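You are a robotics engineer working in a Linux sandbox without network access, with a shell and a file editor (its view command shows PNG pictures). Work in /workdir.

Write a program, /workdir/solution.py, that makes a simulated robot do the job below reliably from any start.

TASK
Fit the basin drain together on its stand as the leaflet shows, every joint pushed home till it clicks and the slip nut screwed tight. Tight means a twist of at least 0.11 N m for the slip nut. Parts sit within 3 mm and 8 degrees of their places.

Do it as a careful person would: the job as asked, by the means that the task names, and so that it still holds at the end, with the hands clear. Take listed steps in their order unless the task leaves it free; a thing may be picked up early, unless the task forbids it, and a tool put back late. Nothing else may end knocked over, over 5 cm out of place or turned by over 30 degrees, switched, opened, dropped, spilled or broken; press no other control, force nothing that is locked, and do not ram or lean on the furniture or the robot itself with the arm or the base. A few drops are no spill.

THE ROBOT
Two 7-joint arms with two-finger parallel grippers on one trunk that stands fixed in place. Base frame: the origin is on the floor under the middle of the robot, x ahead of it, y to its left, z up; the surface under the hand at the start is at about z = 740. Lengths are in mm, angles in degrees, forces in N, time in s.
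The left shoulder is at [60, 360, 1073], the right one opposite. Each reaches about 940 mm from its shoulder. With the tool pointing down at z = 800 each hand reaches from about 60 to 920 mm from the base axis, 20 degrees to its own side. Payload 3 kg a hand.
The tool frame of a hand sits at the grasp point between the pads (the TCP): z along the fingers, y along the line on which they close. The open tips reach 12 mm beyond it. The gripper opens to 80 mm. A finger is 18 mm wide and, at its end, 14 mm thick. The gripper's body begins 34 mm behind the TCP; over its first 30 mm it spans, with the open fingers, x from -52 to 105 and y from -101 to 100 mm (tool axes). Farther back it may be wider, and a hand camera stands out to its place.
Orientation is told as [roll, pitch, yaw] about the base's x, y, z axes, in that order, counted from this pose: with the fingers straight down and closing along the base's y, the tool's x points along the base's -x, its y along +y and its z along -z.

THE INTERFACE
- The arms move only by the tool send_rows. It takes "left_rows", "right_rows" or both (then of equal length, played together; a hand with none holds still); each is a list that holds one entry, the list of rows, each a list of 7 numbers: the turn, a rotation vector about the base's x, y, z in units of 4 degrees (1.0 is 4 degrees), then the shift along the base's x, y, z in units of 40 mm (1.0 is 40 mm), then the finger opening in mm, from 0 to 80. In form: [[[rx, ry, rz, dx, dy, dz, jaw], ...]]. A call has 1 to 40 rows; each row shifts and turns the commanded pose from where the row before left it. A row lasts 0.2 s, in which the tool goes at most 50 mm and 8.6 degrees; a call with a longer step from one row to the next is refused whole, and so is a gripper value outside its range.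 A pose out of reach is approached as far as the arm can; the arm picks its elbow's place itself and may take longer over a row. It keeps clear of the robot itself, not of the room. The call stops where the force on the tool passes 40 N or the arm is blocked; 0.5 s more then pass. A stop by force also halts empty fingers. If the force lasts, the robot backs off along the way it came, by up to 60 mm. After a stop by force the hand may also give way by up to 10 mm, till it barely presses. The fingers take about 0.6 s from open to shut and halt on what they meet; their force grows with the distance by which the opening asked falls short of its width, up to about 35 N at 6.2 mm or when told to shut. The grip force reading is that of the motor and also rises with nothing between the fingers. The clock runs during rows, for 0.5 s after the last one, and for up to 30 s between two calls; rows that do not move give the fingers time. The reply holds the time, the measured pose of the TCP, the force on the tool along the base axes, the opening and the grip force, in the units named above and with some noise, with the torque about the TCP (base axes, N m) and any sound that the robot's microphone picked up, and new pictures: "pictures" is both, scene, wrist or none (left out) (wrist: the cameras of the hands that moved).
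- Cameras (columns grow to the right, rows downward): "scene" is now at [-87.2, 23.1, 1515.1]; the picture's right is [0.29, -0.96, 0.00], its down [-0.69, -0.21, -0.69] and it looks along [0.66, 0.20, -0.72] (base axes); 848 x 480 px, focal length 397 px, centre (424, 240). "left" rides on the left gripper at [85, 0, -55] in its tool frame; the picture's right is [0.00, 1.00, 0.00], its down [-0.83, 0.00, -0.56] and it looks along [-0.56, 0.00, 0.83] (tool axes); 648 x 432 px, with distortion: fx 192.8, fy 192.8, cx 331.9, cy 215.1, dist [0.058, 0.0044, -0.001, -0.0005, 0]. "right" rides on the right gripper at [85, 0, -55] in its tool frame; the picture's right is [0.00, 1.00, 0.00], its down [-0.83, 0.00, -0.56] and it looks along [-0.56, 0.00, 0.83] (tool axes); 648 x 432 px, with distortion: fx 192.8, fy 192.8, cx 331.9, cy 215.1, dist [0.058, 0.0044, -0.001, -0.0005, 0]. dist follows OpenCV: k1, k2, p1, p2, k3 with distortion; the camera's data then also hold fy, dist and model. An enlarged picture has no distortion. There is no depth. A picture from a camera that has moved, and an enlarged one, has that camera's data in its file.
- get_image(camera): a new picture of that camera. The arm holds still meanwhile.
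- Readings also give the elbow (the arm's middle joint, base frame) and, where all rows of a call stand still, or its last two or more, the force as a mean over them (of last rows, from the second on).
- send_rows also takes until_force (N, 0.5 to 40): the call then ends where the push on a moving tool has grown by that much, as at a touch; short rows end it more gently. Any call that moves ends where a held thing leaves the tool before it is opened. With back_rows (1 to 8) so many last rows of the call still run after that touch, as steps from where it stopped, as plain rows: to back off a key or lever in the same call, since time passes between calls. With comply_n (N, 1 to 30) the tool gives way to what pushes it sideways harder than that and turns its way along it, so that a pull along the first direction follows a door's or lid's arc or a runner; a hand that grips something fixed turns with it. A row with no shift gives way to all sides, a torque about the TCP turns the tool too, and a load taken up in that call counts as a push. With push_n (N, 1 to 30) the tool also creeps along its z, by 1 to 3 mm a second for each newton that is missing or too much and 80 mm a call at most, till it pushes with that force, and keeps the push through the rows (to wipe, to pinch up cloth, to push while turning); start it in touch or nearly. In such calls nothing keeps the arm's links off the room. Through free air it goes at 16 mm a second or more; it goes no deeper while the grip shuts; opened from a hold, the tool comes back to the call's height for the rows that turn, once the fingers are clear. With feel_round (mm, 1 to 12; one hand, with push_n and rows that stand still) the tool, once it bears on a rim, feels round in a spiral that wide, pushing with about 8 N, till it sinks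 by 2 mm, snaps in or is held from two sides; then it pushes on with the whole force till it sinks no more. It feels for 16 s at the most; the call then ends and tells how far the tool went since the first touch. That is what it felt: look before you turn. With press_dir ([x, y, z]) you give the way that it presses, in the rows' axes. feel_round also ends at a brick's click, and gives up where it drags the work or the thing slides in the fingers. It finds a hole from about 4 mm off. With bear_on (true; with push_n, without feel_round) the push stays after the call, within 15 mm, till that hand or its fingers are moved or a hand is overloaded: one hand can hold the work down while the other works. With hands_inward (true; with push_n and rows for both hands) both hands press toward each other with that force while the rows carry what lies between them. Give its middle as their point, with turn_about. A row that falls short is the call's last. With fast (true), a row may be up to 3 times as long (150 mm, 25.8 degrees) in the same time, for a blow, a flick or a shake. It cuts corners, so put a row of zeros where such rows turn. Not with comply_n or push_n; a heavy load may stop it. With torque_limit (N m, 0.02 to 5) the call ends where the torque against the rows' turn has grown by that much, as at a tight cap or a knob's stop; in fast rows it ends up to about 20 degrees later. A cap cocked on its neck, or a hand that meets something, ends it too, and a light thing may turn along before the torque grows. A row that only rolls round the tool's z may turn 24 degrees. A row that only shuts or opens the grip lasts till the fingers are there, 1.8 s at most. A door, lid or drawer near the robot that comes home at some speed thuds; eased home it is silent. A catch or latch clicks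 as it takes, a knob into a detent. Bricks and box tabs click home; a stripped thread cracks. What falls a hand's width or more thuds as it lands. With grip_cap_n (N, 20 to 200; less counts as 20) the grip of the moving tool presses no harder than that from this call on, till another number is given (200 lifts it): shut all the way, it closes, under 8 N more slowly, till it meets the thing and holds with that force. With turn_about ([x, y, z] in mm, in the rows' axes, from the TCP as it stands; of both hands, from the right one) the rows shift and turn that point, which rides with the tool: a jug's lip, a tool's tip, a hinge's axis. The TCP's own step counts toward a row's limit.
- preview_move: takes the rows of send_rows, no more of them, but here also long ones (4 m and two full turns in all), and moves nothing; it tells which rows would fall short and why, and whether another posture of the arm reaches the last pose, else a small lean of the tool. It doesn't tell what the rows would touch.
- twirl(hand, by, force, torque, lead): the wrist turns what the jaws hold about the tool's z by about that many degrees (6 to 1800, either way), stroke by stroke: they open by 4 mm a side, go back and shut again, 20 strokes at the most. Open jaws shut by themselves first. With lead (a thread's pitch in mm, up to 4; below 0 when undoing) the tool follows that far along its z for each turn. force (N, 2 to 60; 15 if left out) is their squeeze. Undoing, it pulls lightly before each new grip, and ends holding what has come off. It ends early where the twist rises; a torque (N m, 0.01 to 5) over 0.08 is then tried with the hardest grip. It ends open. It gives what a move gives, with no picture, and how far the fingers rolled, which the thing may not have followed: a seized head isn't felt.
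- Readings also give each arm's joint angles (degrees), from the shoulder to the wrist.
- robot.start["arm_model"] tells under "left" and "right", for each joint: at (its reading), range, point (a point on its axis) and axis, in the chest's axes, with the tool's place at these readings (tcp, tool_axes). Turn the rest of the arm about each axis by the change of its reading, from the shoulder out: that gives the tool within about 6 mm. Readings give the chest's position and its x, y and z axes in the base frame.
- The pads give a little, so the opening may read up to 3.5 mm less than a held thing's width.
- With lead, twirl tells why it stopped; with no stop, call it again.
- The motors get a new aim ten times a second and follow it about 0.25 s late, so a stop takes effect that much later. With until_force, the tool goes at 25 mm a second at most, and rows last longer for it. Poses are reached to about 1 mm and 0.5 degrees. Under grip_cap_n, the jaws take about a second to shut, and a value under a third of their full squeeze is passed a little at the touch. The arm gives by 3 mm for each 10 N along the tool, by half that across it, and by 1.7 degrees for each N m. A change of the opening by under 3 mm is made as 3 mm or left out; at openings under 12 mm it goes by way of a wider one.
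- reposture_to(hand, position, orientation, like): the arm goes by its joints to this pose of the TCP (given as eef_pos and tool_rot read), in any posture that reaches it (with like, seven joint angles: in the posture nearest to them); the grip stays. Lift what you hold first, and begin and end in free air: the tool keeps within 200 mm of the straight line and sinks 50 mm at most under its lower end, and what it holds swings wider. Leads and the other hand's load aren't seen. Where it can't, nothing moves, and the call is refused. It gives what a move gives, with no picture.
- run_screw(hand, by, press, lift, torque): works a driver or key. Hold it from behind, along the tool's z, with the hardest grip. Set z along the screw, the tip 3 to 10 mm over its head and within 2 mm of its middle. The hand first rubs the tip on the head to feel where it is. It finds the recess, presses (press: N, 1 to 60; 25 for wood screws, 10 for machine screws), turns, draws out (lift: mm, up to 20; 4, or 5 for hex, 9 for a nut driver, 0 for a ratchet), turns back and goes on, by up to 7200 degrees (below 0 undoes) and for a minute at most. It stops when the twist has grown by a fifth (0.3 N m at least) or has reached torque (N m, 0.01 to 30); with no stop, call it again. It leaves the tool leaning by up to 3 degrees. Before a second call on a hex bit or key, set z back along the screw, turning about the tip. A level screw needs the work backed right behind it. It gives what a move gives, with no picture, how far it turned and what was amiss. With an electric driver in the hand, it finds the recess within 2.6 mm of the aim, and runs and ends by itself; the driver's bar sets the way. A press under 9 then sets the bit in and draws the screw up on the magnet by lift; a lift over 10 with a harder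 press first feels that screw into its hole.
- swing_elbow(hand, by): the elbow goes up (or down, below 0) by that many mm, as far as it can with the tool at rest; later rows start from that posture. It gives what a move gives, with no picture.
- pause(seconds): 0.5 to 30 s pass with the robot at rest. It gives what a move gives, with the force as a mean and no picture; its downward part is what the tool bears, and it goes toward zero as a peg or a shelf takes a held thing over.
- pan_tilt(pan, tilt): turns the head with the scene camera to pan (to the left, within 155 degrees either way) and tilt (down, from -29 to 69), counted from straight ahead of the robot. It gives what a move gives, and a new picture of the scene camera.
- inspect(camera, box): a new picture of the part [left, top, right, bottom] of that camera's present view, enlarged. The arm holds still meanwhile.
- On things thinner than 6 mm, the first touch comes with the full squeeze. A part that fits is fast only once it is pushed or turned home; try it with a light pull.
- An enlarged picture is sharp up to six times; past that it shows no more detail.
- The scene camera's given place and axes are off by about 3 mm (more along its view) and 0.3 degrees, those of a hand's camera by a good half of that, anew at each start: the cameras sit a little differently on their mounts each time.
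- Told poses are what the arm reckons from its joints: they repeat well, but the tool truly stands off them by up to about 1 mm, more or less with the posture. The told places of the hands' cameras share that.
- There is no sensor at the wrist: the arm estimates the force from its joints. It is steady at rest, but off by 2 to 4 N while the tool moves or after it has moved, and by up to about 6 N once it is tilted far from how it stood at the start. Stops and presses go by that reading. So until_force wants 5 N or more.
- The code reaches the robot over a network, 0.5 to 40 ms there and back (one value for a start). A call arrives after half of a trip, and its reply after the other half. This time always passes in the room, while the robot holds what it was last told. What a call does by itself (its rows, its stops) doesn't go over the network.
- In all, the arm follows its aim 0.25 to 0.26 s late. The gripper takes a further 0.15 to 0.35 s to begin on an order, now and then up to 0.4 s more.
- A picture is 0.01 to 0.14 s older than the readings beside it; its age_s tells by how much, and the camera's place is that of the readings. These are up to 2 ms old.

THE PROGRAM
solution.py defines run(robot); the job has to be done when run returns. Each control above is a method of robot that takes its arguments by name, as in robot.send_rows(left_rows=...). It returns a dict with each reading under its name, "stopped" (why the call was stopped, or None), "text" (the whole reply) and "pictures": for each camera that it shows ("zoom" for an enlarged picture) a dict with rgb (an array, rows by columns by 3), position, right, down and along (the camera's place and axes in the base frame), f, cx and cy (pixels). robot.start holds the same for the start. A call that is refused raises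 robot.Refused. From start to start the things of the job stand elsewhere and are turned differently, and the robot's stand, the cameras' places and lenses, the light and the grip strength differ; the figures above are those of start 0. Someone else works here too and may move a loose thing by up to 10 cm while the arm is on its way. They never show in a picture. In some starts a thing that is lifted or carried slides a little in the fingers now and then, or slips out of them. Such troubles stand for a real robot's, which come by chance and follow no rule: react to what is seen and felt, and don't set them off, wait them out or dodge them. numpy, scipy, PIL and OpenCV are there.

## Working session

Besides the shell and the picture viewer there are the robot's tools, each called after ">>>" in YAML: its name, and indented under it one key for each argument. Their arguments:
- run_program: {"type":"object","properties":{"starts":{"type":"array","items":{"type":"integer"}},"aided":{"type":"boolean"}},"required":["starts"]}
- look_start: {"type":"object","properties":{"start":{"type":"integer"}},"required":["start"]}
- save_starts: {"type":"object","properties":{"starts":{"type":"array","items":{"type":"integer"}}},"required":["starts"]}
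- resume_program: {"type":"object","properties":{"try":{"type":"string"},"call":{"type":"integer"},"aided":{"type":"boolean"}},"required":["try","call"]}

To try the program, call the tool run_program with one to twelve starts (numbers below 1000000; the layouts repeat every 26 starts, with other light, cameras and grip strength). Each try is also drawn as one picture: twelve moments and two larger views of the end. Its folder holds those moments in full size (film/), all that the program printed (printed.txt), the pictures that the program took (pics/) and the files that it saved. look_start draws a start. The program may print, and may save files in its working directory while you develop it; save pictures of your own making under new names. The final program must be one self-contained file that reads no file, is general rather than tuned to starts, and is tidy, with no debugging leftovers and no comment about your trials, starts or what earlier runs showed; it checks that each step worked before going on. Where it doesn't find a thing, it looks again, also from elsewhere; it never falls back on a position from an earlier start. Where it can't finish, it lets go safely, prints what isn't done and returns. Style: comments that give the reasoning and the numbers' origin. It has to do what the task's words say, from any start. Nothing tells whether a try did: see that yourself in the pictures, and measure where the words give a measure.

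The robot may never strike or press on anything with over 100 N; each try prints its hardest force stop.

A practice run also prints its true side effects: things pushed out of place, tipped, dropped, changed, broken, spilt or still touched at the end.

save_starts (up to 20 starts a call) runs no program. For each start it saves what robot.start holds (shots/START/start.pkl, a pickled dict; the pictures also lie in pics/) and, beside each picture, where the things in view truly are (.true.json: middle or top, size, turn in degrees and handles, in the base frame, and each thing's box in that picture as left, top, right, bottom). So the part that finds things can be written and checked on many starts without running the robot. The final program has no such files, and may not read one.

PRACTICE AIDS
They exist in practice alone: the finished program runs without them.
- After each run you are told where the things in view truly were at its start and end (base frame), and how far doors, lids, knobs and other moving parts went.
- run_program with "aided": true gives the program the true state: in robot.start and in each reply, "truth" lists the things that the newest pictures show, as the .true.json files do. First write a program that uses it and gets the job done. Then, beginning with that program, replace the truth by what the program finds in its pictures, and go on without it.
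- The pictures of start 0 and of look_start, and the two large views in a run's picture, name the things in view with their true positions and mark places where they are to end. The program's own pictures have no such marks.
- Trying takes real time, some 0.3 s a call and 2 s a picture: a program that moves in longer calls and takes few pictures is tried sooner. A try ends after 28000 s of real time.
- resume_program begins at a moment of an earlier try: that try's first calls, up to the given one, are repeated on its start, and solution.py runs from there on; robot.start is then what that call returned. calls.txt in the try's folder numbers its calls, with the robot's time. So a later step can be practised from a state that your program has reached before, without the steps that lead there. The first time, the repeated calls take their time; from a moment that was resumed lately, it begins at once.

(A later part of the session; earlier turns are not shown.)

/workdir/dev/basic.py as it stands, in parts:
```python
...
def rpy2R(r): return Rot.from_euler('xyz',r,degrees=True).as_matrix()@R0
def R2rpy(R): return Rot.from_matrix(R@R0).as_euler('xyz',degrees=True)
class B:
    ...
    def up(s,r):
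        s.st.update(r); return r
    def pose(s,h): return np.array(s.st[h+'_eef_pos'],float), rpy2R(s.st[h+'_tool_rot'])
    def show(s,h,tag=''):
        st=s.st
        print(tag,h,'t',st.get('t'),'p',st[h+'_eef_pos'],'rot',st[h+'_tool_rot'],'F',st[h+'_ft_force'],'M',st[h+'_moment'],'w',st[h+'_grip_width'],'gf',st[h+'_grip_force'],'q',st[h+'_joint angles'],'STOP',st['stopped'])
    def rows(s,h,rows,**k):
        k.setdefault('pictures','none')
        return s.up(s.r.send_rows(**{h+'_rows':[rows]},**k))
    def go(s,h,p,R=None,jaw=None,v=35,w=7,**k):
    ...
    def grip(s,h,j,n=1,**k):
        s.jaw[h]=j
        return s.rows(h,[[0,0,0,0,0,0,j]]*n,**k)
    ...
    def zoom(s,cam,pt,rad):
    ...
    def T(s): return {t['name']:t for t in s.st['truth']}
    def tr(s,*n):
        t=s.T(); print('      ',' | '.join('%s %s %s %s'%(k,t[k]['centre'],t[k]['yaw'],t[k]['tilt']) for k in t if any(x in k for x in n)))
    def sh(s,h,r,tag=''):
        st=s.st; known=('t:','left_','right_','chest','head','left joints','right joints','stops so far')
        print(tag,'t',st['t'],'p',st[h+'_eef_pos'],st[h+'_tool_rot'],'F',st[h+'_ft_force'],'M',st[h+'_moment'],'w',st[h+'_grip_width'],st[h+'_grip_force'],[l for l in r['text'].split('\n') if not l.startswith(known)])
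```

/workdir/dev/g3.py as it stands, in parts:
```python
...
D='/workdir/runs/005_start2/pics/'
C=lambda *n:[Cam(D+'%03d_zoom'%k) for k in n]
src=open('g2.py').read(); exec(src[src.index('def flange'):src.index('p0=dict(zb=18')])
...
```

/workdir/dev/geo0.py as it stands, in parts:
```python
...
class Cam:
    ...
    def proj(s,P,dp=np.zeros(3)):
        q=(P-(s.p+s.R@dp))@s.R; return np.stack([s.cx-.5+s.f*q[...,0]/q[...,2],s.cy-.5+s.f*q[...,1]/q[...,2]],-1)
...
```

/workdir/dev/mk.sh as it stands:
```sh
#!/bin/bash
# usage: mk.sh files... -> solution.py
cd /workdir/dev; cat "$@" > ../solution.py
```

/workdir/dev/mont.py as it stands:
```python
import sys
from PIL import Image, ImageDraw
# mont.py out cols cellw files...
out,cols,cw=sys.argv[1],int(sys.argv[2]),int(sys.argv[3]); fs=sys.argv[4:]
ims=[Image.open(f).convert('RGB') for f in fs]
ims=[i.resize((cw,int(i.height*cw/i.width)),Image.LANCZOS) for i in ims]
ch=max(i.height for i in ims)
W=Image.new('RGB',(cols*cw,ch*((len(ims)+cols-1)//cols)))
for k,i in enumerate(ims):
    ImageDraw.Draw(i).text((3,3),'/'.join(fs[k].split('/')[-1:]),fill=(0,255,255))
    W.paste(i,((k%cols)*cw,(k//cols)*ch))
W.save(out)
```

>>> resume_program:
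  try: "006_start9"
  call: 5
  aided: true

```text
start 9: the program ran to its end; ended at 31 s after 13 calls; force stops 0; side effects: none; picture: runs/007_start9/film.png
truly, at the start (base frame, mm): drain stand middle [741.0, 183.0, 763.0], turned -93.0 degrees; chrome tailpiece middle [667.0, 410.0, 795.0], turned 30.0 degrees; medium drain pipe middle [600.0, 392.0, 778.0], turned -75.0 degrees; sanitary tee middle [837.0, 448.0, 768.0], turned 53.0 degrees; long drain pipe middle [598.0, 20.0, 764.0], turned 44.0 degrees; drain trap middle [712.0, -146.0, 769.0], turned -177.0 degrees; trap adapter middle [612.0, 262.0, 763.0], turned -121.0 degrees; slip nut middle [661.0, 497.0, 748.0], turned -6.0 degrees; short drain pipe middle [588.0, 169.0, 764.0], turned -102.0 degrees; test cap middle [693.0, 589.0, 750.0], turned 10.0 degrees
truly, at the end (base frame, mm): drain stand middle [741.0, 183.0, 763.0], turned -92.0 degrees; chrome tailpiece middle [667.0, 410.0, 795.0], turned 30.0 degrees; medium drain pipe middle [746.0, 285.0, 807.0], turned -75.0 degrees; sanitary tee middle [837.0, 448.0, 768.0], turned 53.0 degrees; long drain pipe middle [598.0, 20.0, 764.0], turned 44.0 degrees; drain trap middle [712.0, -146.0, 769.0], turned -177.0 degrees; trap adapter middle [612.0, 262.0, 763.0], turned -121.0 degrees; slip nut middle [661.0, 497.0, 748.0], turned -6.0 degrees; short drain pipe middle [588.0, 169.0, 764.0], turned -102.0 degrees; test cap middle [693.0, 589.0, 750.0], turned 10.0 degrees; leaflet middle [1048.0, 122.0, 873.0], turned -98.0 degrees; pipe cement can middle [1110.0, 520.0, 789.0], turned -80.0 degrees
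t_joint angles', 'left_elbow', 'right_eef_pos', 'right_tool_rot', 'right_ft_force', 'right_mean force', 'right_moment', 'right_grip_width', 'right_grip_force', 'right_joint angles', 'right_elbow', "left joints allow a turn about the tool's z of", 'the left tool went since the first touch', 'chest position', 'chest axes', 'head pan, tilt', 'stopped in row 5 (left hand)', 'truth', 'pictures']
push8 t 16.8 p [745.3, 285.6, 827.8] [0.0, 0.3, 0.1] F [-3.7, 0.6, 8.3] M [0.09, 0.07, -0.07] w 46.5 40.6 []
       drain stand [741.0, 183.0, 763.0] -93.0 0 | medium drain pipe [746.0, 285.0, 808.0] -75.0 0
push12 t 18.5 p [745.3, 285.6, 827.8] [0.0, 0.3, 0.1] F [-5.5, 1.0, 11.9] M [0.08, 0.1, -0.06] w 46.5 41.5 []
       drain stand [741.0, 183.0, 763.0] -93.0 0 | medium drain pipe [746.0, 285.0, 808.0] -75.0 0
push16 t 20.2 p [745.4, 285.6, 827.7] [0.0, 0.3, 0.1] F [-7.2, 1.3, 15.5] M [0.08, 0.14, -0.08] w 46.5 40.9 []
       drain stand [741.0, 183.0, 763.0] -93.0 0 | medium drain pipe [746.0, 285.0, 808.0] -75.0 0
push20 t 22.0 p [745.5, 285.6, 827.6] [0.0, 0.3, 0.0] F [-8.9, 1.5, 19.2] M [0.09, 0.2, -0.06] w 46.5 41.4 []
       drain stand [741.0, 183.0, 763.0] -93.0 0 | medium drain pipe [746.0, 285.0, 808.0] -75.0 0
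push25 t 23.7 p [744.9, 285.4, 826.2] [0.1, -0.1, 0.0] F [-9.4, 2.0, 22.5] M [0.16, -0.35, 0.08] w 46.5 41.1 ['heard: snap']
       drain stand [741.0, 183.0, 763.0] -93.0 0 | medium drain pipe [745.0, 285.0, 807.0] -75.0 0
push30 t 25.4 p [744.9, 285.4, 826.1] [0.0, -0.3, 0.0] F [-13.2, 1.9, 28.7] M [0.27, 0.19, -0.02] w 46.5 40.8 []
       drain stand [741.0, 183.0, 763.0] -93.0 0 | medium drain pipe [745.0, 285.0, 807.0] -75.0 0
pull t 26.5 p [745.0, 285.4, 826.1] [0.0, -0.2, 0.0] F [-14.9, 2.2, 27.4] M [0.14, -0.62, 0.01] w 46.5 40.6 []
       drain stand [741.0, 183.0, 764.0] -93.0 0 | medium drain pipe [745.0, 285.0, 807.0] -75.0 0
pull t 27.7 p [745.0, 285.4, 826.1] [0.0, -0.1, 0.0] F [-12.2, 1.6, 22.4] M [0.21, 0.02, -0.08] w 46.5 41.1 []
       drain stand [741.0, 183.0, 763.0] -93.0 0 | medium drain pipe [745.0, 285.0, 807.0] -75.0 0
turn t 28.6 p [747.1, 285.3, 826.2] [0.1, -0.1, 5.0] F [1.5, 1.2, 14.4] M [0.07, 0.24, -1.47] w 47.3 40.9 []
       drain stand [741.0, 183.0, 763.0] -92.0 0 | medium drain pipe [746.0, 285.0, 807.0] -75.0 0
open t 29.7 p [744.7, 285.4, 817.0] [0.1, 0.4, 8.0] F [0.0, 1.2, 1.3] M [0.03, -0.17, -0.02] w 80.1 0.1 []
       drain stand [741.0, 183.0, 763.0] -92.0 0 | medium drain pipe [746.0, 285.0, 807.0] -75.0 0
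```

```bash
cd /workdir; head -3 runs/007_start9/printed.txt | cut -c1-900
```

```text
       drain stand [741.0, 183.0, 763.0] -93.0 0 | medium drain pipe [749.0, 286.0, 827.0] -75.0 0
feel t 14.7 p [745.0, 285.8, 827.9] [-0.1, 0.3, 0.1] F [-0.5, 0.3, 1.4] M [0.03, -0.04, -0.09] w 46.5 40.7 ['the left tool went since the first touch: [-3.6, -0.7, -16.6]', 'stopped in row 5 (left hand): it sank and bears again, or is held from two sides; the commanded pose is now the measured one']
       drain stand [741.0, 183.0, 763.0] -93.0 0 | medium drain pipe [745.0, 286.0, 808.0] -75.0 0
```

View /workdir/runs/006_start9/pics/007_zoom.png

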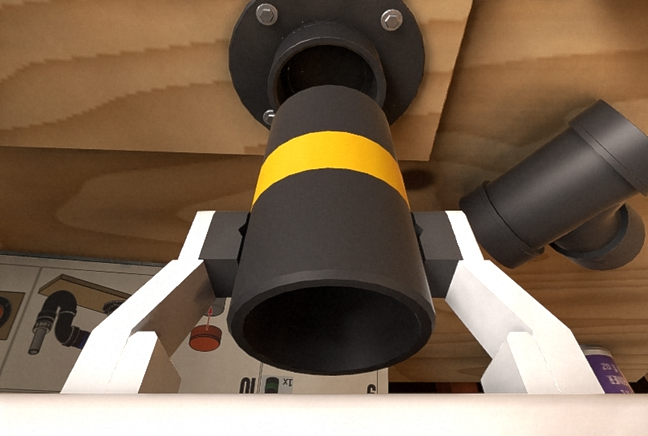

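```bash
cd /workdir
cat > dev/x4.py <<'E'
def run(robot):
    b=B(robot)
    import time
    def rp(h,p,rpy):
        t=time.time()
        try:
            r=b.up(robot.reposture_to(hand=h,position=list(map(float,p)),orientation=list(map(float,rpy)))); b.sh(h,r,'rep'); print(b.st[h+'_joint angles'],time.time()-t)
        except robot.Refused as e: print('refused',e)
    rp('left',[560,250,1050],[0,0,0])
    # right camera looks along +y at the left hand
    Rt=np.array([[0,1,0],[-.8274,0,-.5617],[-.5617,0,.8274]]).T
    Rc=np.array([[-1,0,0],[0,0,1],[0,1,0.]]).T   # right=-x, down=+z, along=+y
    R=Rc@Rt.T; print(R2rpy(R))
    p=np.array([560,-130,1090])-R@[85,0,-55]
    rp('right',p,R2rpy(R))
    b.zoom('right',[560,250,1110],150); b.zoom('right',[560,250,1070],60)
    b.go('left',[560,250,1050],[0,0,90]); b.show('left')
    b.zoom('right',[560,250,1110],150); b.zoom('right',[560,250,1070],60)
    b.zoom('right',[560,250,1200],260)
    b.grip('left',0); b.zoom('right',[560,250,1070],60); b.grip('left',80)
    b.go('left',[560,250,1050],[0,0,-90]); b.show('left')
    b.zoom('right',[560,250,1110],150)
    b.grip('left',80,pictures='both')
    rp('left',[700,450,900],[0,-45,30])
    rp('left',[600,400,790],[0,0,30])
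    rp('left',[700,450,700],[0,0,30])
    r=robot.preview_move(left_rows=[[[0,0,0,10,0,0,80]]]); print(r['text'])
    b.go('left',[500,400,1000],[0,0,0])
    for pan,tilt in((50,20),(-30,30)):
        robot.pan_tilt(pan=pan,tilt=tilt)
E
dev/mk.sh basic.py x4.py
```

```text
(no output)
```

>>> run_program:
  starts: [2]
  aided: true

```text
start 2: the program ran to its end; ended at 31 s after 21 calls; force stops 1, the hardest at 261 N; side effects: none; picture: runs/008_start2/film.png
truly, at the start (base frame, mm): drain stand middle [751.0, 185.0, 763.0], turned -87.0 degrees; chrome tailpiece middle [582.0, 522.0, 795.0], turned -103.0 degrees; medium drain pipe middle [551.0, 190.0, 764.0], turned -167.0 degrees; sanitary tee middle [700.0, 478.0, 768.0], turned 165.0 degrees; long drain pipe middle [597.0, 23.0, 764.0], turned 22.0 degrees; drain trap middle [746.0, -133.0, 769.0], turned -178.0 degrees; trap adapter middle [612.0, 296.0, 763.0], turned 156.0 degrees; slip nut middle [590.0, 386.0, 748.0], turned -119.0 degrees; short drain pipe middle [606.0, -108.0, 764.0], turned 163.0 degrees; test cap middle [604.0, 630.0, 750.0], turned -135.0 degrees
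truly, at the end (base frame, mm): drain stand middle [751.0, 185.0, 763.0], turned -87.0 degrees; chrome tailpiece middle [582.0, 522.0, 795.0], turned -104.0 degrees; medium drain pipe middle [551.0, 190.0, 764.0], turned -167.0 degrees; sanitary tee middle [707.0, 479.0, 768.0], turned 158.0 degrees; long drain pipe middle [597.0, 23.0, 764.0], turned 22.0 degrees; drain trap middle [746.0, -133.0, 769.0], turned -178.0 degrees; trap adapter middle [612.0, 296.0, 763.0], turned 156.0 degrees; slip nut middle [590.0, 386.0, 748.0], turned -119.0 degrees; short drain pipe middle [606.0, -108.0, 764.0], turned 163.0 degrees; test cap middle [604.0, 630.0, 750.0], turned -135.0 degrees
rep t 2.0 p [559.5, 251.3, 1050.5] [-0.1, -0.1, 0.2] F [-0.1, -0.5, -0.1] M [0.01, -0.1, -0.13] w 79.9 0.1 []
[1.3, -5.1, 10.8, 127.6, 1.2, 57.3, 11.6] 1.0276820659637451
[ 1.27222187e-14 -5.58284533e+01  9.00000000e+01]
rep t 5.9 p [559.8, -37.1, 1129.9] [-0.1, -55.8, 90.2] F [0.8, 0.9, -0.4] M [0.11, 0.04, 0.03] w 79.9 0.0 []
[12.1, -1.4, 9.6, 121.8, 67.0, 57.0, -106.9] 1.9090220928192139
 left t 9.9 p [559.9, 248.6, 1050.6] rot [0.0, 0.1, 89.9] F [-1.1, 1.9, 0.2] M [-0.22, -0.19, -0.14] w 79.9 gf 0.1 q [-1.8, -4.9, 14.1, 127.4, 1.5, 57.4, 101.3] STOP None
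 left t 18.4 p [559.6, 251.7, 1049.9] rot [0.0, -0.2, -90.1] F [-0.7, 0.8, 0.5] M [-0.17, 0.1, 0.0] w 79.9 gf 0.0 q [5.4, -4.9, 6.6, 127.5, 0.9, 57.3, -78.5] STOP None
rep t 21.6 p [700.0, 449.9, 900.0] [0.1, -45.1, 29.9] F [0.6, 0.9, 1.2] M [-0.13, 0.07, -0.13] w 79.9 0.0 []
[30.5, 34.9, -29.2, 125.2, 43.8, -17.0, -5.2] 1.7110304832458496
rep t 23.3 p [599.9, 399.7, 790.0] [-0.1, -0.4, 30.1] F [-0.9, 0.3, 0.5] M [0.08, -0.05, -0.18] w 79.9 0.1 []
[2.2, 28.0, -5.7, 128.1, 6.5, 23.8, 21.3] 1.153918743133545
rep t 24.6 p [652.5, 422.4, 753.8] [0.1, 0.5, 30.1] F [-0.5, 0.2, 1.3] M [-0.08, 0.02, 0.02] w 79.9 0.2 ['stopped (left hand): the force on the tool passed its limit at 261 N (the readings are from after the stop); the commanded pose is now the measured one']
[-0.7, 39.2, -5.0, 114.1, 7.1, 27.6, 19.2] 1.0404651165008545
left hand would fall short: row 1 (row 1: the arm is stretched; short by 199.0 mm and 0.0 degrees; no clear posture reaches the last pose from here)
```

```bash
cd /workdir/runs/008_start2/pics; ls *.png | tr '\n' ' '; python3 /workdir/dev/mont.py /workdir/dev/m.png 3 648 003_zoom.png 004_zoom.png 006_zoom.png 007_zoom.png 008_zoom.png 010_zoom.png 013_zoom.png 02[0-9]_scene.png; cat 003_zoom.json 004_zoom.json 006_zoom.json 007_zoom.json 008_zoom.json
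```

```text
000_left.png 000_right.png 000_scene.png 004_zoom.png 005_zoom.png 007_zoom.png 008_zoom.png 009_zoom.png 012_zoom.png 016_zoom.png 017_left.png 017_scene.png 024_scene.png 025_scene.png {"position": [559.6, -130.4, 1090.2], "right": [-1.0, -0.0024, 0.002], "down": [0.002, -0.0001, 1.0], "along": [-0.0024, 1.0, 0.0001], "f": 558.5, "cx": 326.4, "cy": 190.0, "age_s": 0.022}{"position": [559.6, -130.2, 1090.3], "right": [-1.0, -0.0023, 0.003], "down": [0.003, 0.0001, 1.0], "along": [-0.0023, 1.0, -0.0001], "f": 554.9, "cx": 326.4, "cy": 191.5, "age_s": 0.051}{"position": [559.6, -130.2, 1090.3], "right": [-1.0, -0.0023, 0.003], "down": [0.003, -0.0, 1.0], "along": [-0.0023, 1.0, 0.0], "f": 1381.4, "cx": 330.3, "cy": 293.4, "age_s": 0.038}Traceback (most recent call last):
  File "/workdir/dev/mont.py", line 5, in <module>
    ims=[Image.open(f).convert('RGB') for f in fs]
         ~~~~~~~~~~^^^
    fp = builtins.open(filename, "rb")
FileNotFoundError: [Errno 2] No such file or directory: '003_zoom.png'
cat: 003_zoom.json: No such file or directory
cat: 006_zoom.json: No such file or directory
```

View /workdir/dev/m.png

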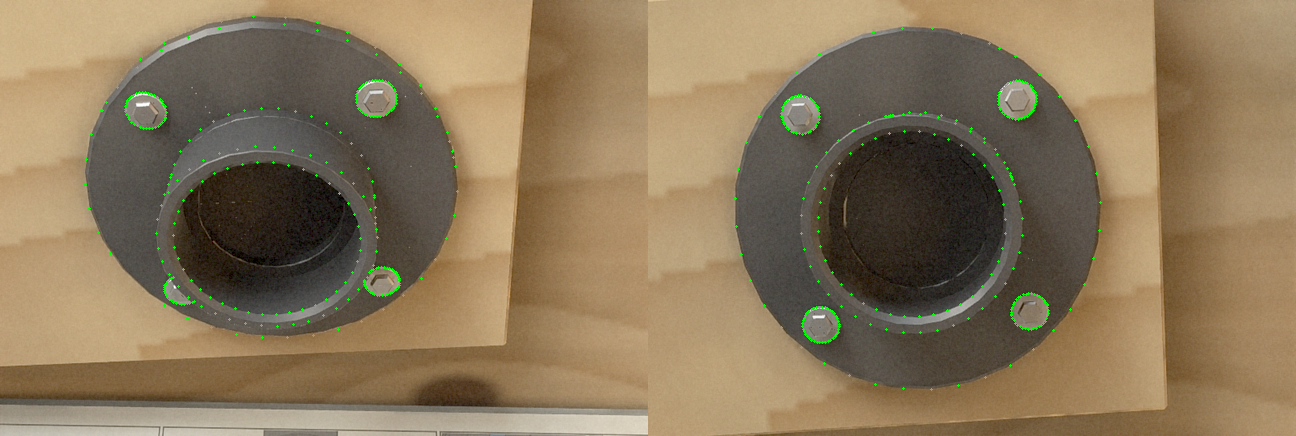

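```bash
cd /workdir/dev; cat > g4.py <<'E'
from geo0 import *
D='/workdir/runs/008_start2/pics/'
ims=[]
for k,step in((4,20),(5,10),(7,20),(8,10),(9,40),(16,20)):
    c=Cam(D+'%03d_zoom'%k); im=(255*(c.img/255.)**.8).astype(np.uint8).copy()
    for dx in range(-160,161,step):
        a=c.proj(np.array([[560+dx,250.5,1000.],[560+dx,250.5,1500]])); ov=im.copy(); cv2.line(ov,tuple(a[0].round().astype(int)),tuple(a[1].round().astype(int)),(0,255,0),1); im=cv2.addWeighted(im,.7,ov,.3,0)
        if dx%(2*step)==0: cv2.putText(im,str(dx),(int(a[0][0])-8,430),0,.35,(0,255,255),1)
    for dz in range(-2*step,420,step):
        a=c.proj(np.array([[300,250.5,1050.3+dz],[800,250.5,1050.3+dz]])); ov=im.copy(); cv2.line(ov,tuple(a[0].round().astype(int)),tuple(a[1].round().astype(int)),(0,255,0),1); im=cv2.addWeighted(im,.7,ov,.3,0)
        cv2.putText(im,str(dz),(2,int(a[0][1])),0,.35,(0,255,255),1)
    ims.append(im)
cv2.imwrite('m.png',np.vstack([np.hstack(ims[:3]),np.hstack(ims[3:])])[:,:,::-1])
E
python3 g4.py; cd ../runs/008_start2/pics;  python3 /workdir/dev/mont.py /workdir/dev/m2.png 2 848 024_scene.png 025_scene.png
```

```text
(no output)
```

View /workdir/dev/m.png

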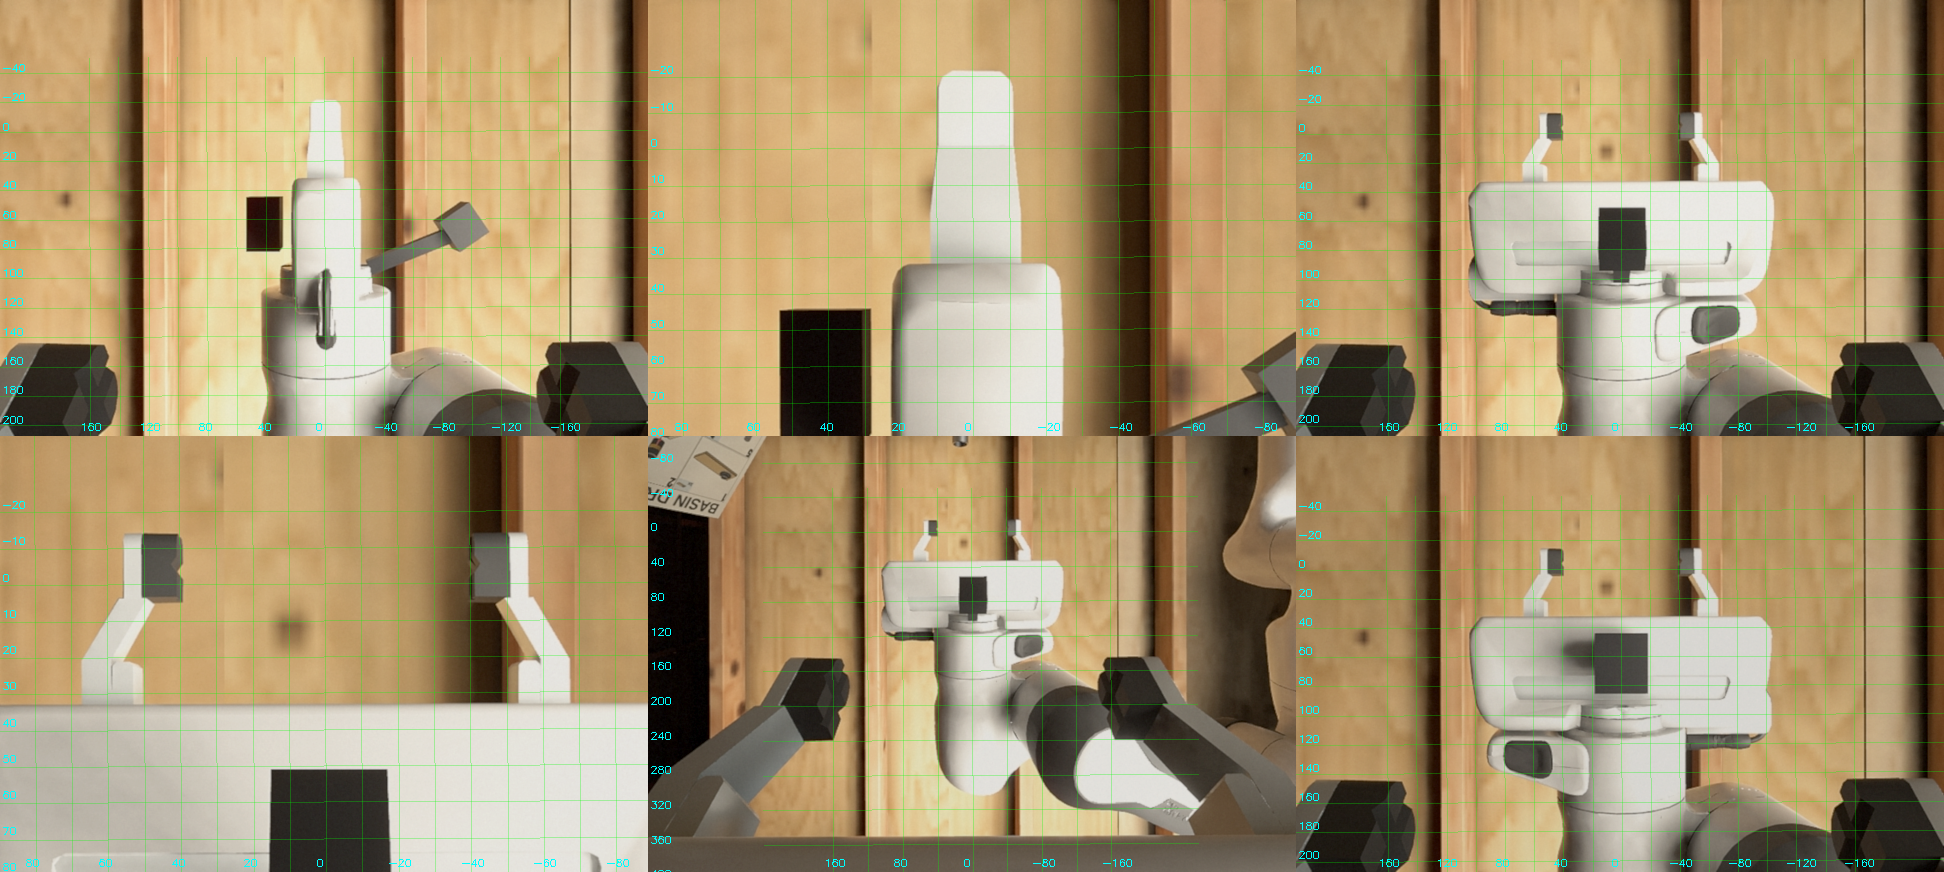

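View /workdir/dev/m2.png

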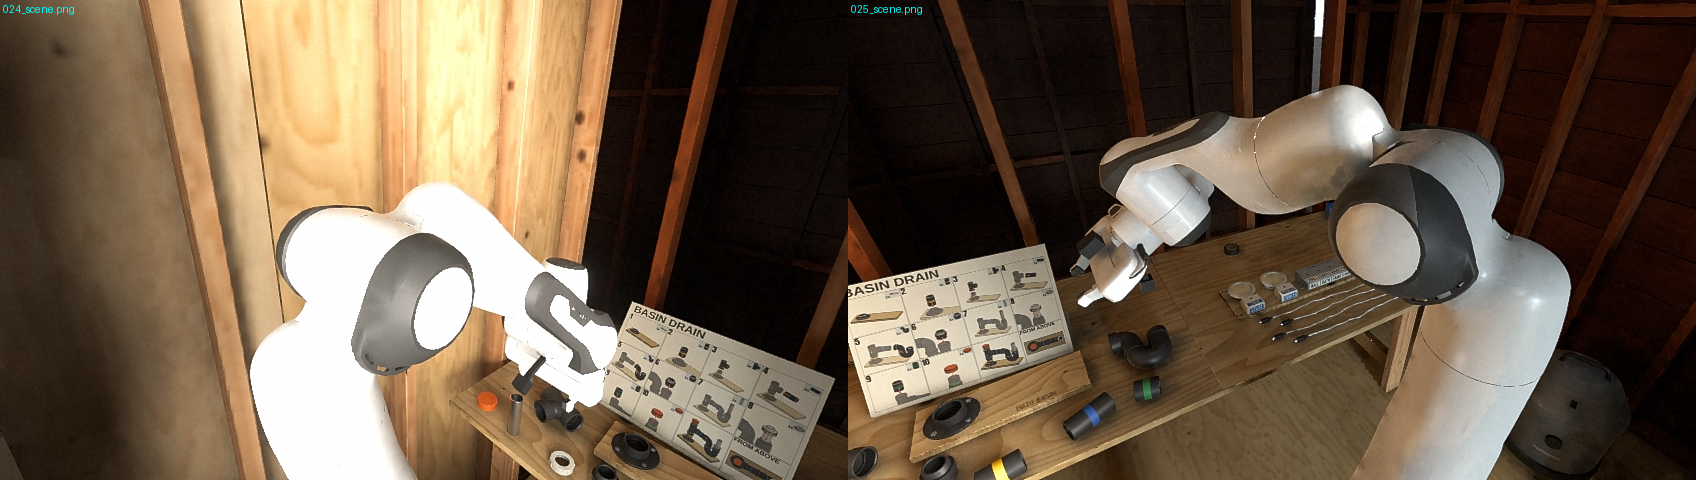

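```bash
cd /workdir
cat >> dev/basic.py <<'E'
    def rp(s,h,p,R,like=None):
        if np.shape(R)==(3,): R=rpy2R(R)
        k={} if like is None else dict(like=like)
        r=s.up(s.r.reposture_to(hand=h,position=list(map(float,p)),orientation=list(map(float,R2rpy(R))),**k))
        if r['stopped']: print('RP STOP',r['stopped'])
        return r
    def fine(s,h,p,R=None):
        s.go(h,p,R,v=12,w=4); return s.go(h,p,R)
    def fit(s,h,d,tag,names,fs=(20,28),feel=4):
        d=[float(x) for x in d]; j=s.jaw[h]; z=[[0,0,0,0,0,0,j]]
        r=s.rows(h,z*5,push_n=8,feel_round=feel,press_dir=d); s.sh(h,r,tag+' feel'); s.tr(*names)
        for f in fs:
            if 'snap' in r['text'] or 'click' in r['text'].replace('at a brick',''): break
            r=s.rows(h,z*8,push_n=f,press_dir=d); s.sh(h,r,tag+' push%d'%f); s.tr(*names)
        r=s.rows(h,z*8,push_n=1,press_dir=d); s.sh(h,r,tag+' relax'); s.tr(*names)
def frame(z,y):
    z=np.array(z,float); z/=np.linalg.norm(z); y=np.array(y,float); y-=z*(y@z); y/=np.linalg.norm(y); return np.array([np.cross(y,z),y,z]).T
def hd(a): return np.array([np.cos(np.radians(a)),np.sin(np.radians(a)),0])
UP=np.array([0,0,1.])
def standf(b):
    s=b.T()['drain stand']; X=hd(s['yaw']); o=np.array(s['centre'])-102.5*X; o[2]=740; return o,X,np.cross(UP,X)
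E
cat > dev/x5.py <<'E'
def run(robot):
    b=B(robot); h='left'; t=b.T(); o,X,Y=standf(b)
    b.rp('right',[450,-250,1080],[0,0,0])
    m=t['medium drain pipe']; a=hd(m['yaw']-90); c=np.array(m['centre'])-a*24
    R=frame(a*np.sin(np.radians(55))-UP*np.cos(np.radians(55)),np.cross(a,UP)); print(R[:,0])
    b.rp(h,c+[-60,0,130],R); b.go(h,c-R[:,2]*60,R); b.show(h); b.fine(h,c,R); b.sh(h,b.grip(h,0),'grip'); b.tr('medium')
    b.go(h,c+[0,0,140]); b.tr('medium')
    R=frame(hd(-20)*np.sin(np.radians(35))-UP*np.cos(np.radians(35)),hd(70)); print(R[:,0])
    b.rp(h,o+UP*(47+62+40),R); b.show(h); b.tr('medium','stand'); b.zoom(h,o+UP*90,90)
    b.fine(h,o+UP*(47+62+2),R); b.tr('medium','stand')
    b.fit(h,-UP,'med',('medium','stand'))
    b.grip(h,80); p,R=b.pose(h); b.go(h,p-R[:,2]*40); b.go(h,p+[0,0,120])
    # tee
    m=b.T()['sanitary tee']; a=hd(m['yaw']); c=np.array(m['centre'])-16.8*a+UP*49
    R=frame(-UP,np.cross(UP,a))
    b.rp(h,c+UP*90,R); b.zoom(h,c-UP*40,90); b.fine(h,c,R); b.sh(h,b.grip(h,0),'grip'); b.tr('tee')
    b.go(h,c+UP*150)
    o,X,Y=standf(b); X3=Rot.from_euler('z',4,degrees=True).apply(X); R=frame(-UP,np.cross(UP,X3))
    b.go(h,o+UP*(105+104+40),R); b.zoom(h,o+UP*150,110); b.fine(h,o+UP*(105+104+2),R); b.tr('tee','medium','stand')
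    b.fit(h,-UP,'tee',('tee','medium','stand'))
    b.grip(h,80); b.tr('tee'); b.grip(h,0,pictures='both')
E
dev/mk.sh basic.py x5.py
```

```text
(no output)
```

>>> run_program:
  starts: [20]
  aided: true

```text
start 20: the program ran to its end; ended at 93 s after 34 calls; force stops 2, the hardest at 48 N; side effects: drain vent on the floor; drain base is still touched; picture: runs/009_start20/film.png
truly, at the start (base frame, mm): drain stand middle [772.0, 202.0, 763.0], turned -107.0 degrees; chrome tailpiece middle [869.0, 421.0, 795.0], turned -178.0 degrees; medium drain pipe middle [601.0, 293.0, 764.0], turned 83.0 degrees; sanitary tee middle [713.0, 432.0, 795.0], turned -1.0 degrees; long drain pipe middle [589.0, 45.0, 764.0], turned -170.0 degrees; drain trap middle [753.0, -122.0, 769.0], turned -176.0 degrees; trap adapter middle [593.0, 442.0, 763.0], turned -17.0 degrees; slip nut middle [618.0, 545.0, 748.0], turned 156.0 degrees; short drain pipe middle [594.0, 203.0, 764.0], turned 13.0 degrees; test cap middle [715.0, 638.0, 750.0], turned -74.0 degrees
truly, at the end (base frame, mm): drain stand middle [661.0, 351.0, 837.0], turned -111.0 degrees; chrome tailpiece middle [869.0, 421.0, 795.0], turned -178.0 degrees; medium drain pipe middle [602.0, 359.0, 764.0], turned 86.0 degrees; sanitary tee middle [716.0, 448.0, 797.0], turned -8.0 degrees; long drain pipe middle [589.0, 45.0, 764.0], turned -170.0 degrees; drain trap middle [753.0, -122.0, 769.0], turned -176.0 degrees; trap adapter middle [593.0, 442.0, 763.0], turned -17.0 degrees; slip nut middle [618.0, 545.0, 748.0], turned 156.0 degrees; short drain pipe middle [290.0, -398.0, 24.0], turned 26.0 degrees; test cap middle [715.0, 638.0, 750.0], turned -74.0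 degrees; leaflet middle [1032.0, 207.0, 873.0], turned -94.0 degrees; lead plug middle [617.0, -479.0, 746.0], turned -90.0 degrees; pipe cement can middle [1110.0, 520.0, 789.0], turned -80.0 degrees
0] 83.0 90
       drain stand [772.0, 202.0, 763.0] -107.0 0 | medium drain pipe [601.0, 293.0, 764.0] 83.0 90
med feel t 39.2 p [803.8, 301.1, 780.8] [0.0, -35.2, -16.8] F [-4.3, 1.7, 5.9] M [-0.43, 0.11, -0.08] w 0.0 28.0 ['the left tool went since the first touch: [1.0, 0.6, -0.3]']
       drain stand [769.0, 201.0, 763.0] -106.0 0 | medium drain pipe [601.0, 293.0, 764.0] 83.0 90
med push20 t 41.3 p [803.9, 301.0, 780.8] [0.1, -35.6, -16.9] F [-4.3, 3.3, 19.1] M [-0.37, 0.14, -0.12] w 0.0 27.7 []
       drain stand [769.0, 201.0, 763.0] -106.0 0 | medium drain pipe [601.0, 293.0, 764.0] 83.0 90
med push28 t 43.5 p [803.7, 301.2, 780.8] [0.1, -35.8, -16.9] F [-3.7, 3.2, 25.9] M [-0.39, 0.13, -0.12] w 0.0 28.3 []
       drain stand [769.0, 201.0, 763.0] -106.0 0 | medium drain pipe [601.0, 293.0, 764.0] 83.0 90
med relax t 45.6 p [804.2, 300.1, 780.7] [-0.1, -35.3, -16.8] F [-0.2, -0.5, 0.0] M [-0.4, 0.1, -0.03] w 0.0 27.2 []
       drain stand [769.0, 201.0, 763.0] -106.0 0 | medium drain pipe [601.0, 293.0, 764.0] 83.0 90
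grip t 59.4 p [699.8, 426.0, 902.0] [0.2, -0.8, -1.7] F [-1.1, -2.4, 4.3] M [-0.09, -0.01, -0.16] w 0.0 27.4 []
       sanitary tee [714.0, 434.0, 795.0] -1.0 0
       drain stand [689.0, 341.0, 839.0] -93.0 27 | medium drain pipe [601.0, 293.0, 764.0] 84.0 90 | sanitary tee [715.0, 439.0, 795.0] -1.0 0
tee feel t 84.0 p [698.2, 444.4, 931.0] [-0.1, 0.0, -88.9] F [-1.7, -0.2, 10.7] M [-0.17, 0.16, -0.11] w 0.0 27.5 ['the left tool went since the first touch: [3.6, 0.7, -0.8]']
       drain stand [674.0, 344.0, 838.0] -104.0 27 | medium drain pipe [602.0, 359.0, 764.0] 86.0 90 | sanitary tee [716.0, 439.0, 795.0] -1.0 0
tee push20 t 86.1 p [698.3, 444.4, 915.8] [0.2, 0.1, -88.9] F [-0.3, 0.8, 19.0] M [-0.08, -0.03, 0.07] w 0.0 27.7 []
       drain stand [669.0, 326.0, 858.0] -104.0 10 | medium drain pipe [602.0, 359.0, 764.0] 86.0 90 | sanitary tee [713.0, 430.0, 800.0] -1.0 10
tee push28 t 88.2 p [699.1, 445.5, 915.5] [0.4, 0.3, -88.9] F [-0.5, 3.7, 28.2] M [-0.1, -0.1, 0.09] w 0.0 27.7 []
       drain stand [669.0, 326.0, 859.0] -104.0 9 | medium drain pipe [602.0, 359.0, 764.0] 86.0 90 | sanitary tee [713.0, 430.0, 799.0] -2.0 9
tee relax t 90.3 p [698.0, 444.3, 926.3] [0.0, 0.0, -88.9] F [1.1, -1.1, 8.0] M [-0.11, -0.03, -0.1] w 0.0 27.8 []
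       drain stand [672.0, 336.0, 846.0] -104.0 20 | medium drain pipe [602.0, 359.0, 764.0] 86.0 90 | sanitary tee [714.0, 436.0, 797.0] -1.0 4
       sanitary tee [719.0, 446.0, 795.0] -4.0 0
```

```bash
cd /workdir; cat > dev/last.sh <<'E'
#!/bin/bash
d=$(ls -d /workdir/runs/* | tail -1); echo $d; tail -1 $d/calls.txt; cut -c1-${1:-330} $d/printed.txt
E
chmod +x dev/last.sh; dev/last.sh | head -22
```

```text
/workdir/runs/009_start20
34 93.5 s send_rows
[ 0.56930108 -0.06990138  0.81915204]
 left t 7.9 p [523.1, 299.0, 846.6] rot [-0.1, 54.7, 173.0] F [0.9, 0.7, 0.8] M [-0.54, 0.09, -0.17] w 80.1 gf 0.1 q [88.0, -75.8, -110.3, 153.7, -163.4, 49.2, -90.9] STOP None
grip t 11.1 p [526.6, 298.2, 842.4] [0.0, 54.7, 173.0] F [1.2, 1.5, -0.5] M [-0.62, 0.04, -0.36] w 0.0 28.0 []
       medium drain pipe [601.0, 293.0, 764.0] 83.0 90
       medium drain pipe [601.0, 293.0, 764.0] 83.0 90
[-0.76975113  0.2801665  -0.57357644]
 left t 15.7 p [802.4, 299.8, 888.6] rot [0.0, -34.9, -20.1] F [1.4, 1.2, 0.1] M [-0.5, 0.21, -0.23] w 0.0 gf 27.9 q [125.3, -78.2, -106.4, 96.8, -96.2, 40.3, 28.3] STOP None
       drain stand [772.0, 202.0, 763.0] -107.0 0 | medium drain pipe [601.0, 293.0, 764.0] 83.0 90
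       drain stand [772.0, 202.0, 763.0] -107.0 0 | medium drain pipe [601.0, 293.0, 764.0] 83.0 90
med feel t 39.2 p [803.8, 301.1, 780.8] [0.0, -35.2, -16.8] F [-4.3, 1.7, 5.9] M [-0.43, 0.11, -0.08] w 0.0 28.0 ['the left tool went since the first touch: [1.0, 0.6, -0.3]']
       drain stand [769.0, 201.0, 763.0] -106.0 0 | medium drain pipe [601.0, 293.0, 764.0] 83.0 90
med push20 t 41.3 p [803.9, 301.0, 780.8] [0.1, -35.6, -16.9] F [-4.3, 3.3, 19.1] M [-0.37, 0.14, -0.12] w 0.0 27.7 []
       drain stand [769.0, 201.0, 763.0] -106.0 0 | medium drain pipe [601.0, 293.0, 764.0] 83.0 90
med push28 t 43.5 p [803.7, 301.2, 780.8] [0.1, -35.8, -16.9] F [-3.7, 3.2, 25.9] M [-0.39, 0.13, -0.12] w 0.0 28.3 []
       drain stand [769.0, 201.0, 763.0] -106.0 0 | medium drain pipe [601.0, 293.0, 764.0] 83.0 90
med relax t 45.6 p [804.2, 300.1, 780.7] [-0.1, -35.3, -16.8] F [-0.2, -0.5, 0.0] M [-0.4, 0.1, -0.03] w 0.0 27.2 []
       drain stand [769.0, 201.0, 763.0] -106.0 0 | medium drain pipe [601.0, 293.0, 764.0] 83.0 90
grip t 59.4 p [699.8, 426.0, 902.0] [0.2, -0.8, -1.7] F [-1.1, -2.4, 4.3] M [-0.09, -0.01, -0.16] w 0.0 27.4 []
       sanitary tee [714.0, 434.0, 795.0] -1.0 0
       drain stand [689.0, 341.0, 839.0] -93.0 27 | medium drain pipe [601.0, 293.0, 764.0] 84.0 90 | sanitary tee [715.0, 439.0, 795.0] -1.0 0
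```

```bash
cd /workdir
cd dev; cat > g5.py <<'E'
from geo0 import *
import pickle
def rect(s,z=740):
    c=Cam(f'/workdir/shots/{s}/pics/000_scene')
    xs=np.arange(1300,400,-2.5); ys=np.arange(1000,-700,-2.5)
    P=np.stack(np.broadcast_arrays(xs[:,None],ys[None],z),-1).astype(float); u=c.proj(P).astype(np.float32)
    im=cv2.remap(c.img,u[...,0],u[...,1],cv2.INTER_CUBIC); im=(255*(im/255.)**.7).astype(np.uint8)
    for x in range(500,1300,100): cv2.line(im,(0,int((1300-x)/2.5)),(8,int((1300-x)/2.5)),(0,255,0)); cv2.putText(im,str(x),(9,int((1300-x)/2.5)+3),0,.35,(0,255,0))
    for y in range(-600,1000,100): cv2.line(im,(int((1000-y)/2.5),350),(int((1000-y)/2.5),360),(0,255,0)); cv2.putText(im,str(y),(int((1000-y)/2.5)-10,347),0,.35,(0,255,0))
    return im
ims=[rect(s) for s in(0,1,2,11,12,16)]
cv2.imwrite('m.png',np.vstack([np.hstack(ims[i:i+2]) for i in(0,2,4)])[:,:,::-1])
# wall: triangulate knots seen by the right camera (008 pic 4) and the scene camera (pic 24)
def ray(c,u): d=c.R@[(u[0]-c.cx)/c.f,(u[1]-c.cy)/c.f,1]; return c.p,d/np.linalg.norm(d)
a=Cam('/workdir/runs/008_start2/pics/024_scene'); b=Cam('/workdir/runs/008_start2/pics/009_zoom')
ims=[]
for y in(850,900,950,1000):
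    xs=np.arange(0,1300,4.); zs=np.arange(1700,600,-4.)
    P=np.stack(np.broadcast_arrays(xs[None],y,zs[:,None]),-1).astype(float)
    r=[]
    for c in(a,b):
        u=c.proj(P).astype(np.float32); r.append(cv2.remap(c.img,u[...,0],u[...,1],cv2.INTER_CUBIC))
    ims.append(np.vstack([r[0][:150],r[1][100:]]))
cv2.imwrite('m2.png',np.hstack(ims)[:,:,::-1])
E
python3 g5.py
```

```text
(no output)
```

View /workdir/dev/m.png

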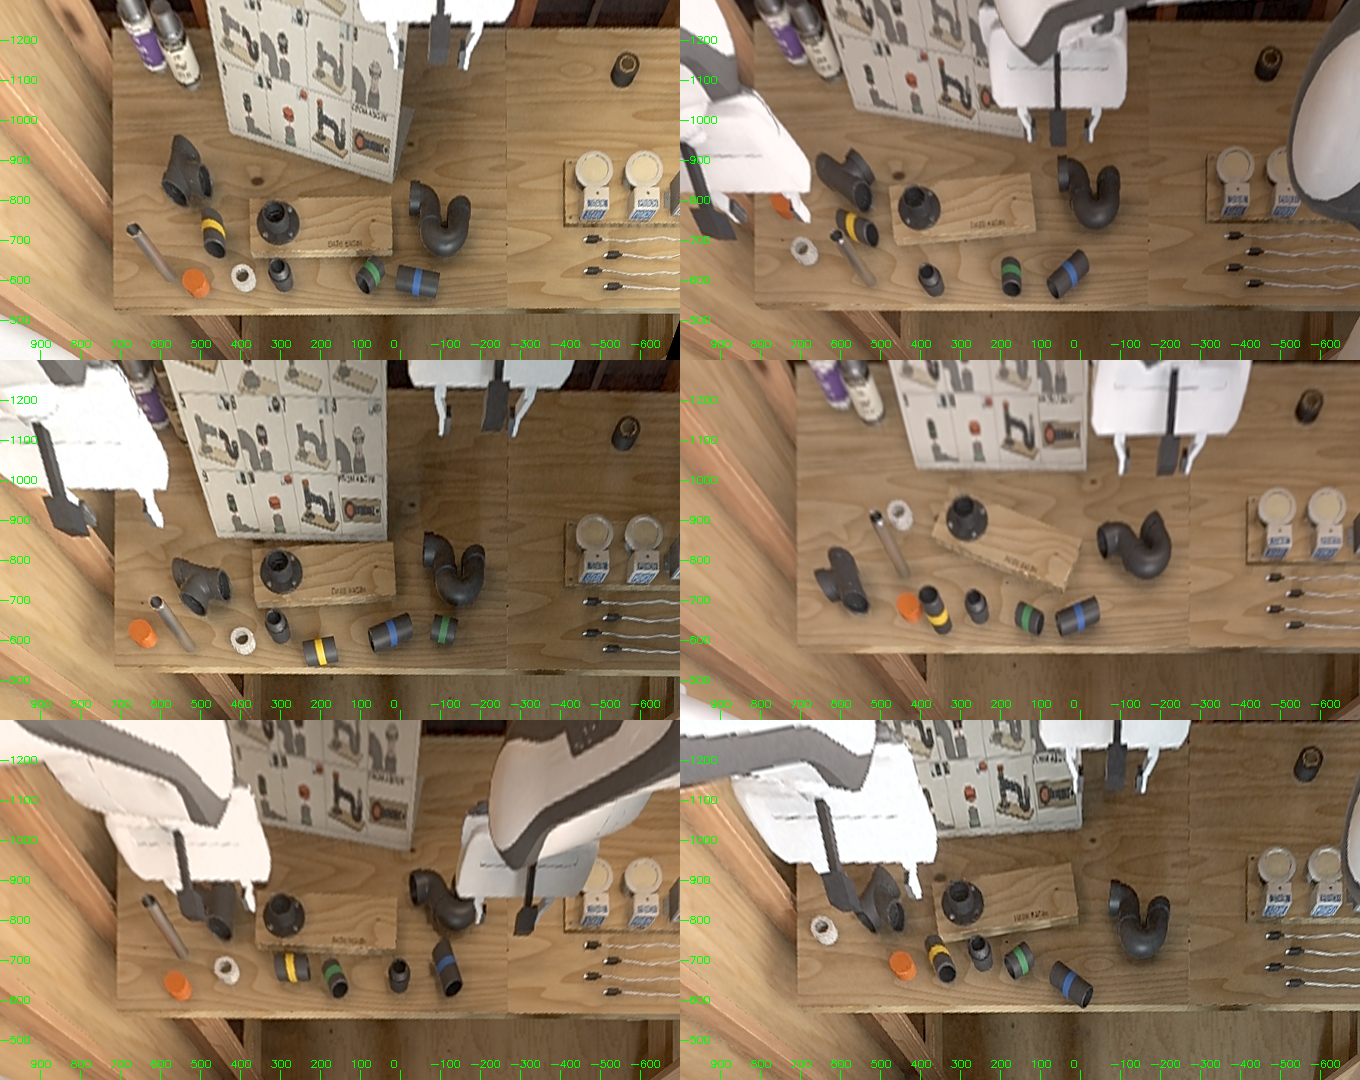

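View /workdir/dev/m2.png

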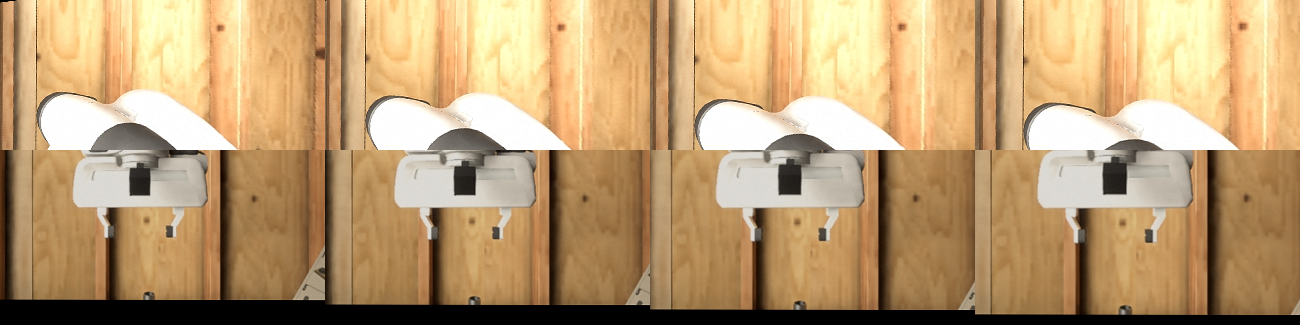

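```bash
cd /workdir/dev; cat > g6.py <<'E'
from geo0 import *
a=Cam('/workdir/runs/008_start2/pics/024_scene'); b=Cam('/workdir/runs/008_start2/pics/009_zoom')
ims=[]
for y in(740,780,820,860):
    xs=np.arange(0,1300,4.); zs=np.arange(1500,700,-4.)
    P=np.stack(np.broadcast_arrays(xs[None],y,zs[:,None]),-1).astype(float)
    r=[]
    for c in(a,b):
        u=c.proj(P).astype(np.float32); r.append(cv2.remap(c.img,u[...,0],u[...,1],cv2.INTER_CUBIC))
    ims.append(np.vstack([(r[0][:60]*.8).astype(np.uint8),r[1][130:190]]))
im=np.vstack([np.hstack(ims[:2]),np.hstack(ims[2:])])
cv2.imwrite('m2.png',cv2.resize(im,None,fx=2.2,fy=2.2,interpolation=cv2.INTER_CUBIC)[:,:,::-1])
E
python3 g6.py
```

```text
(no output)
```

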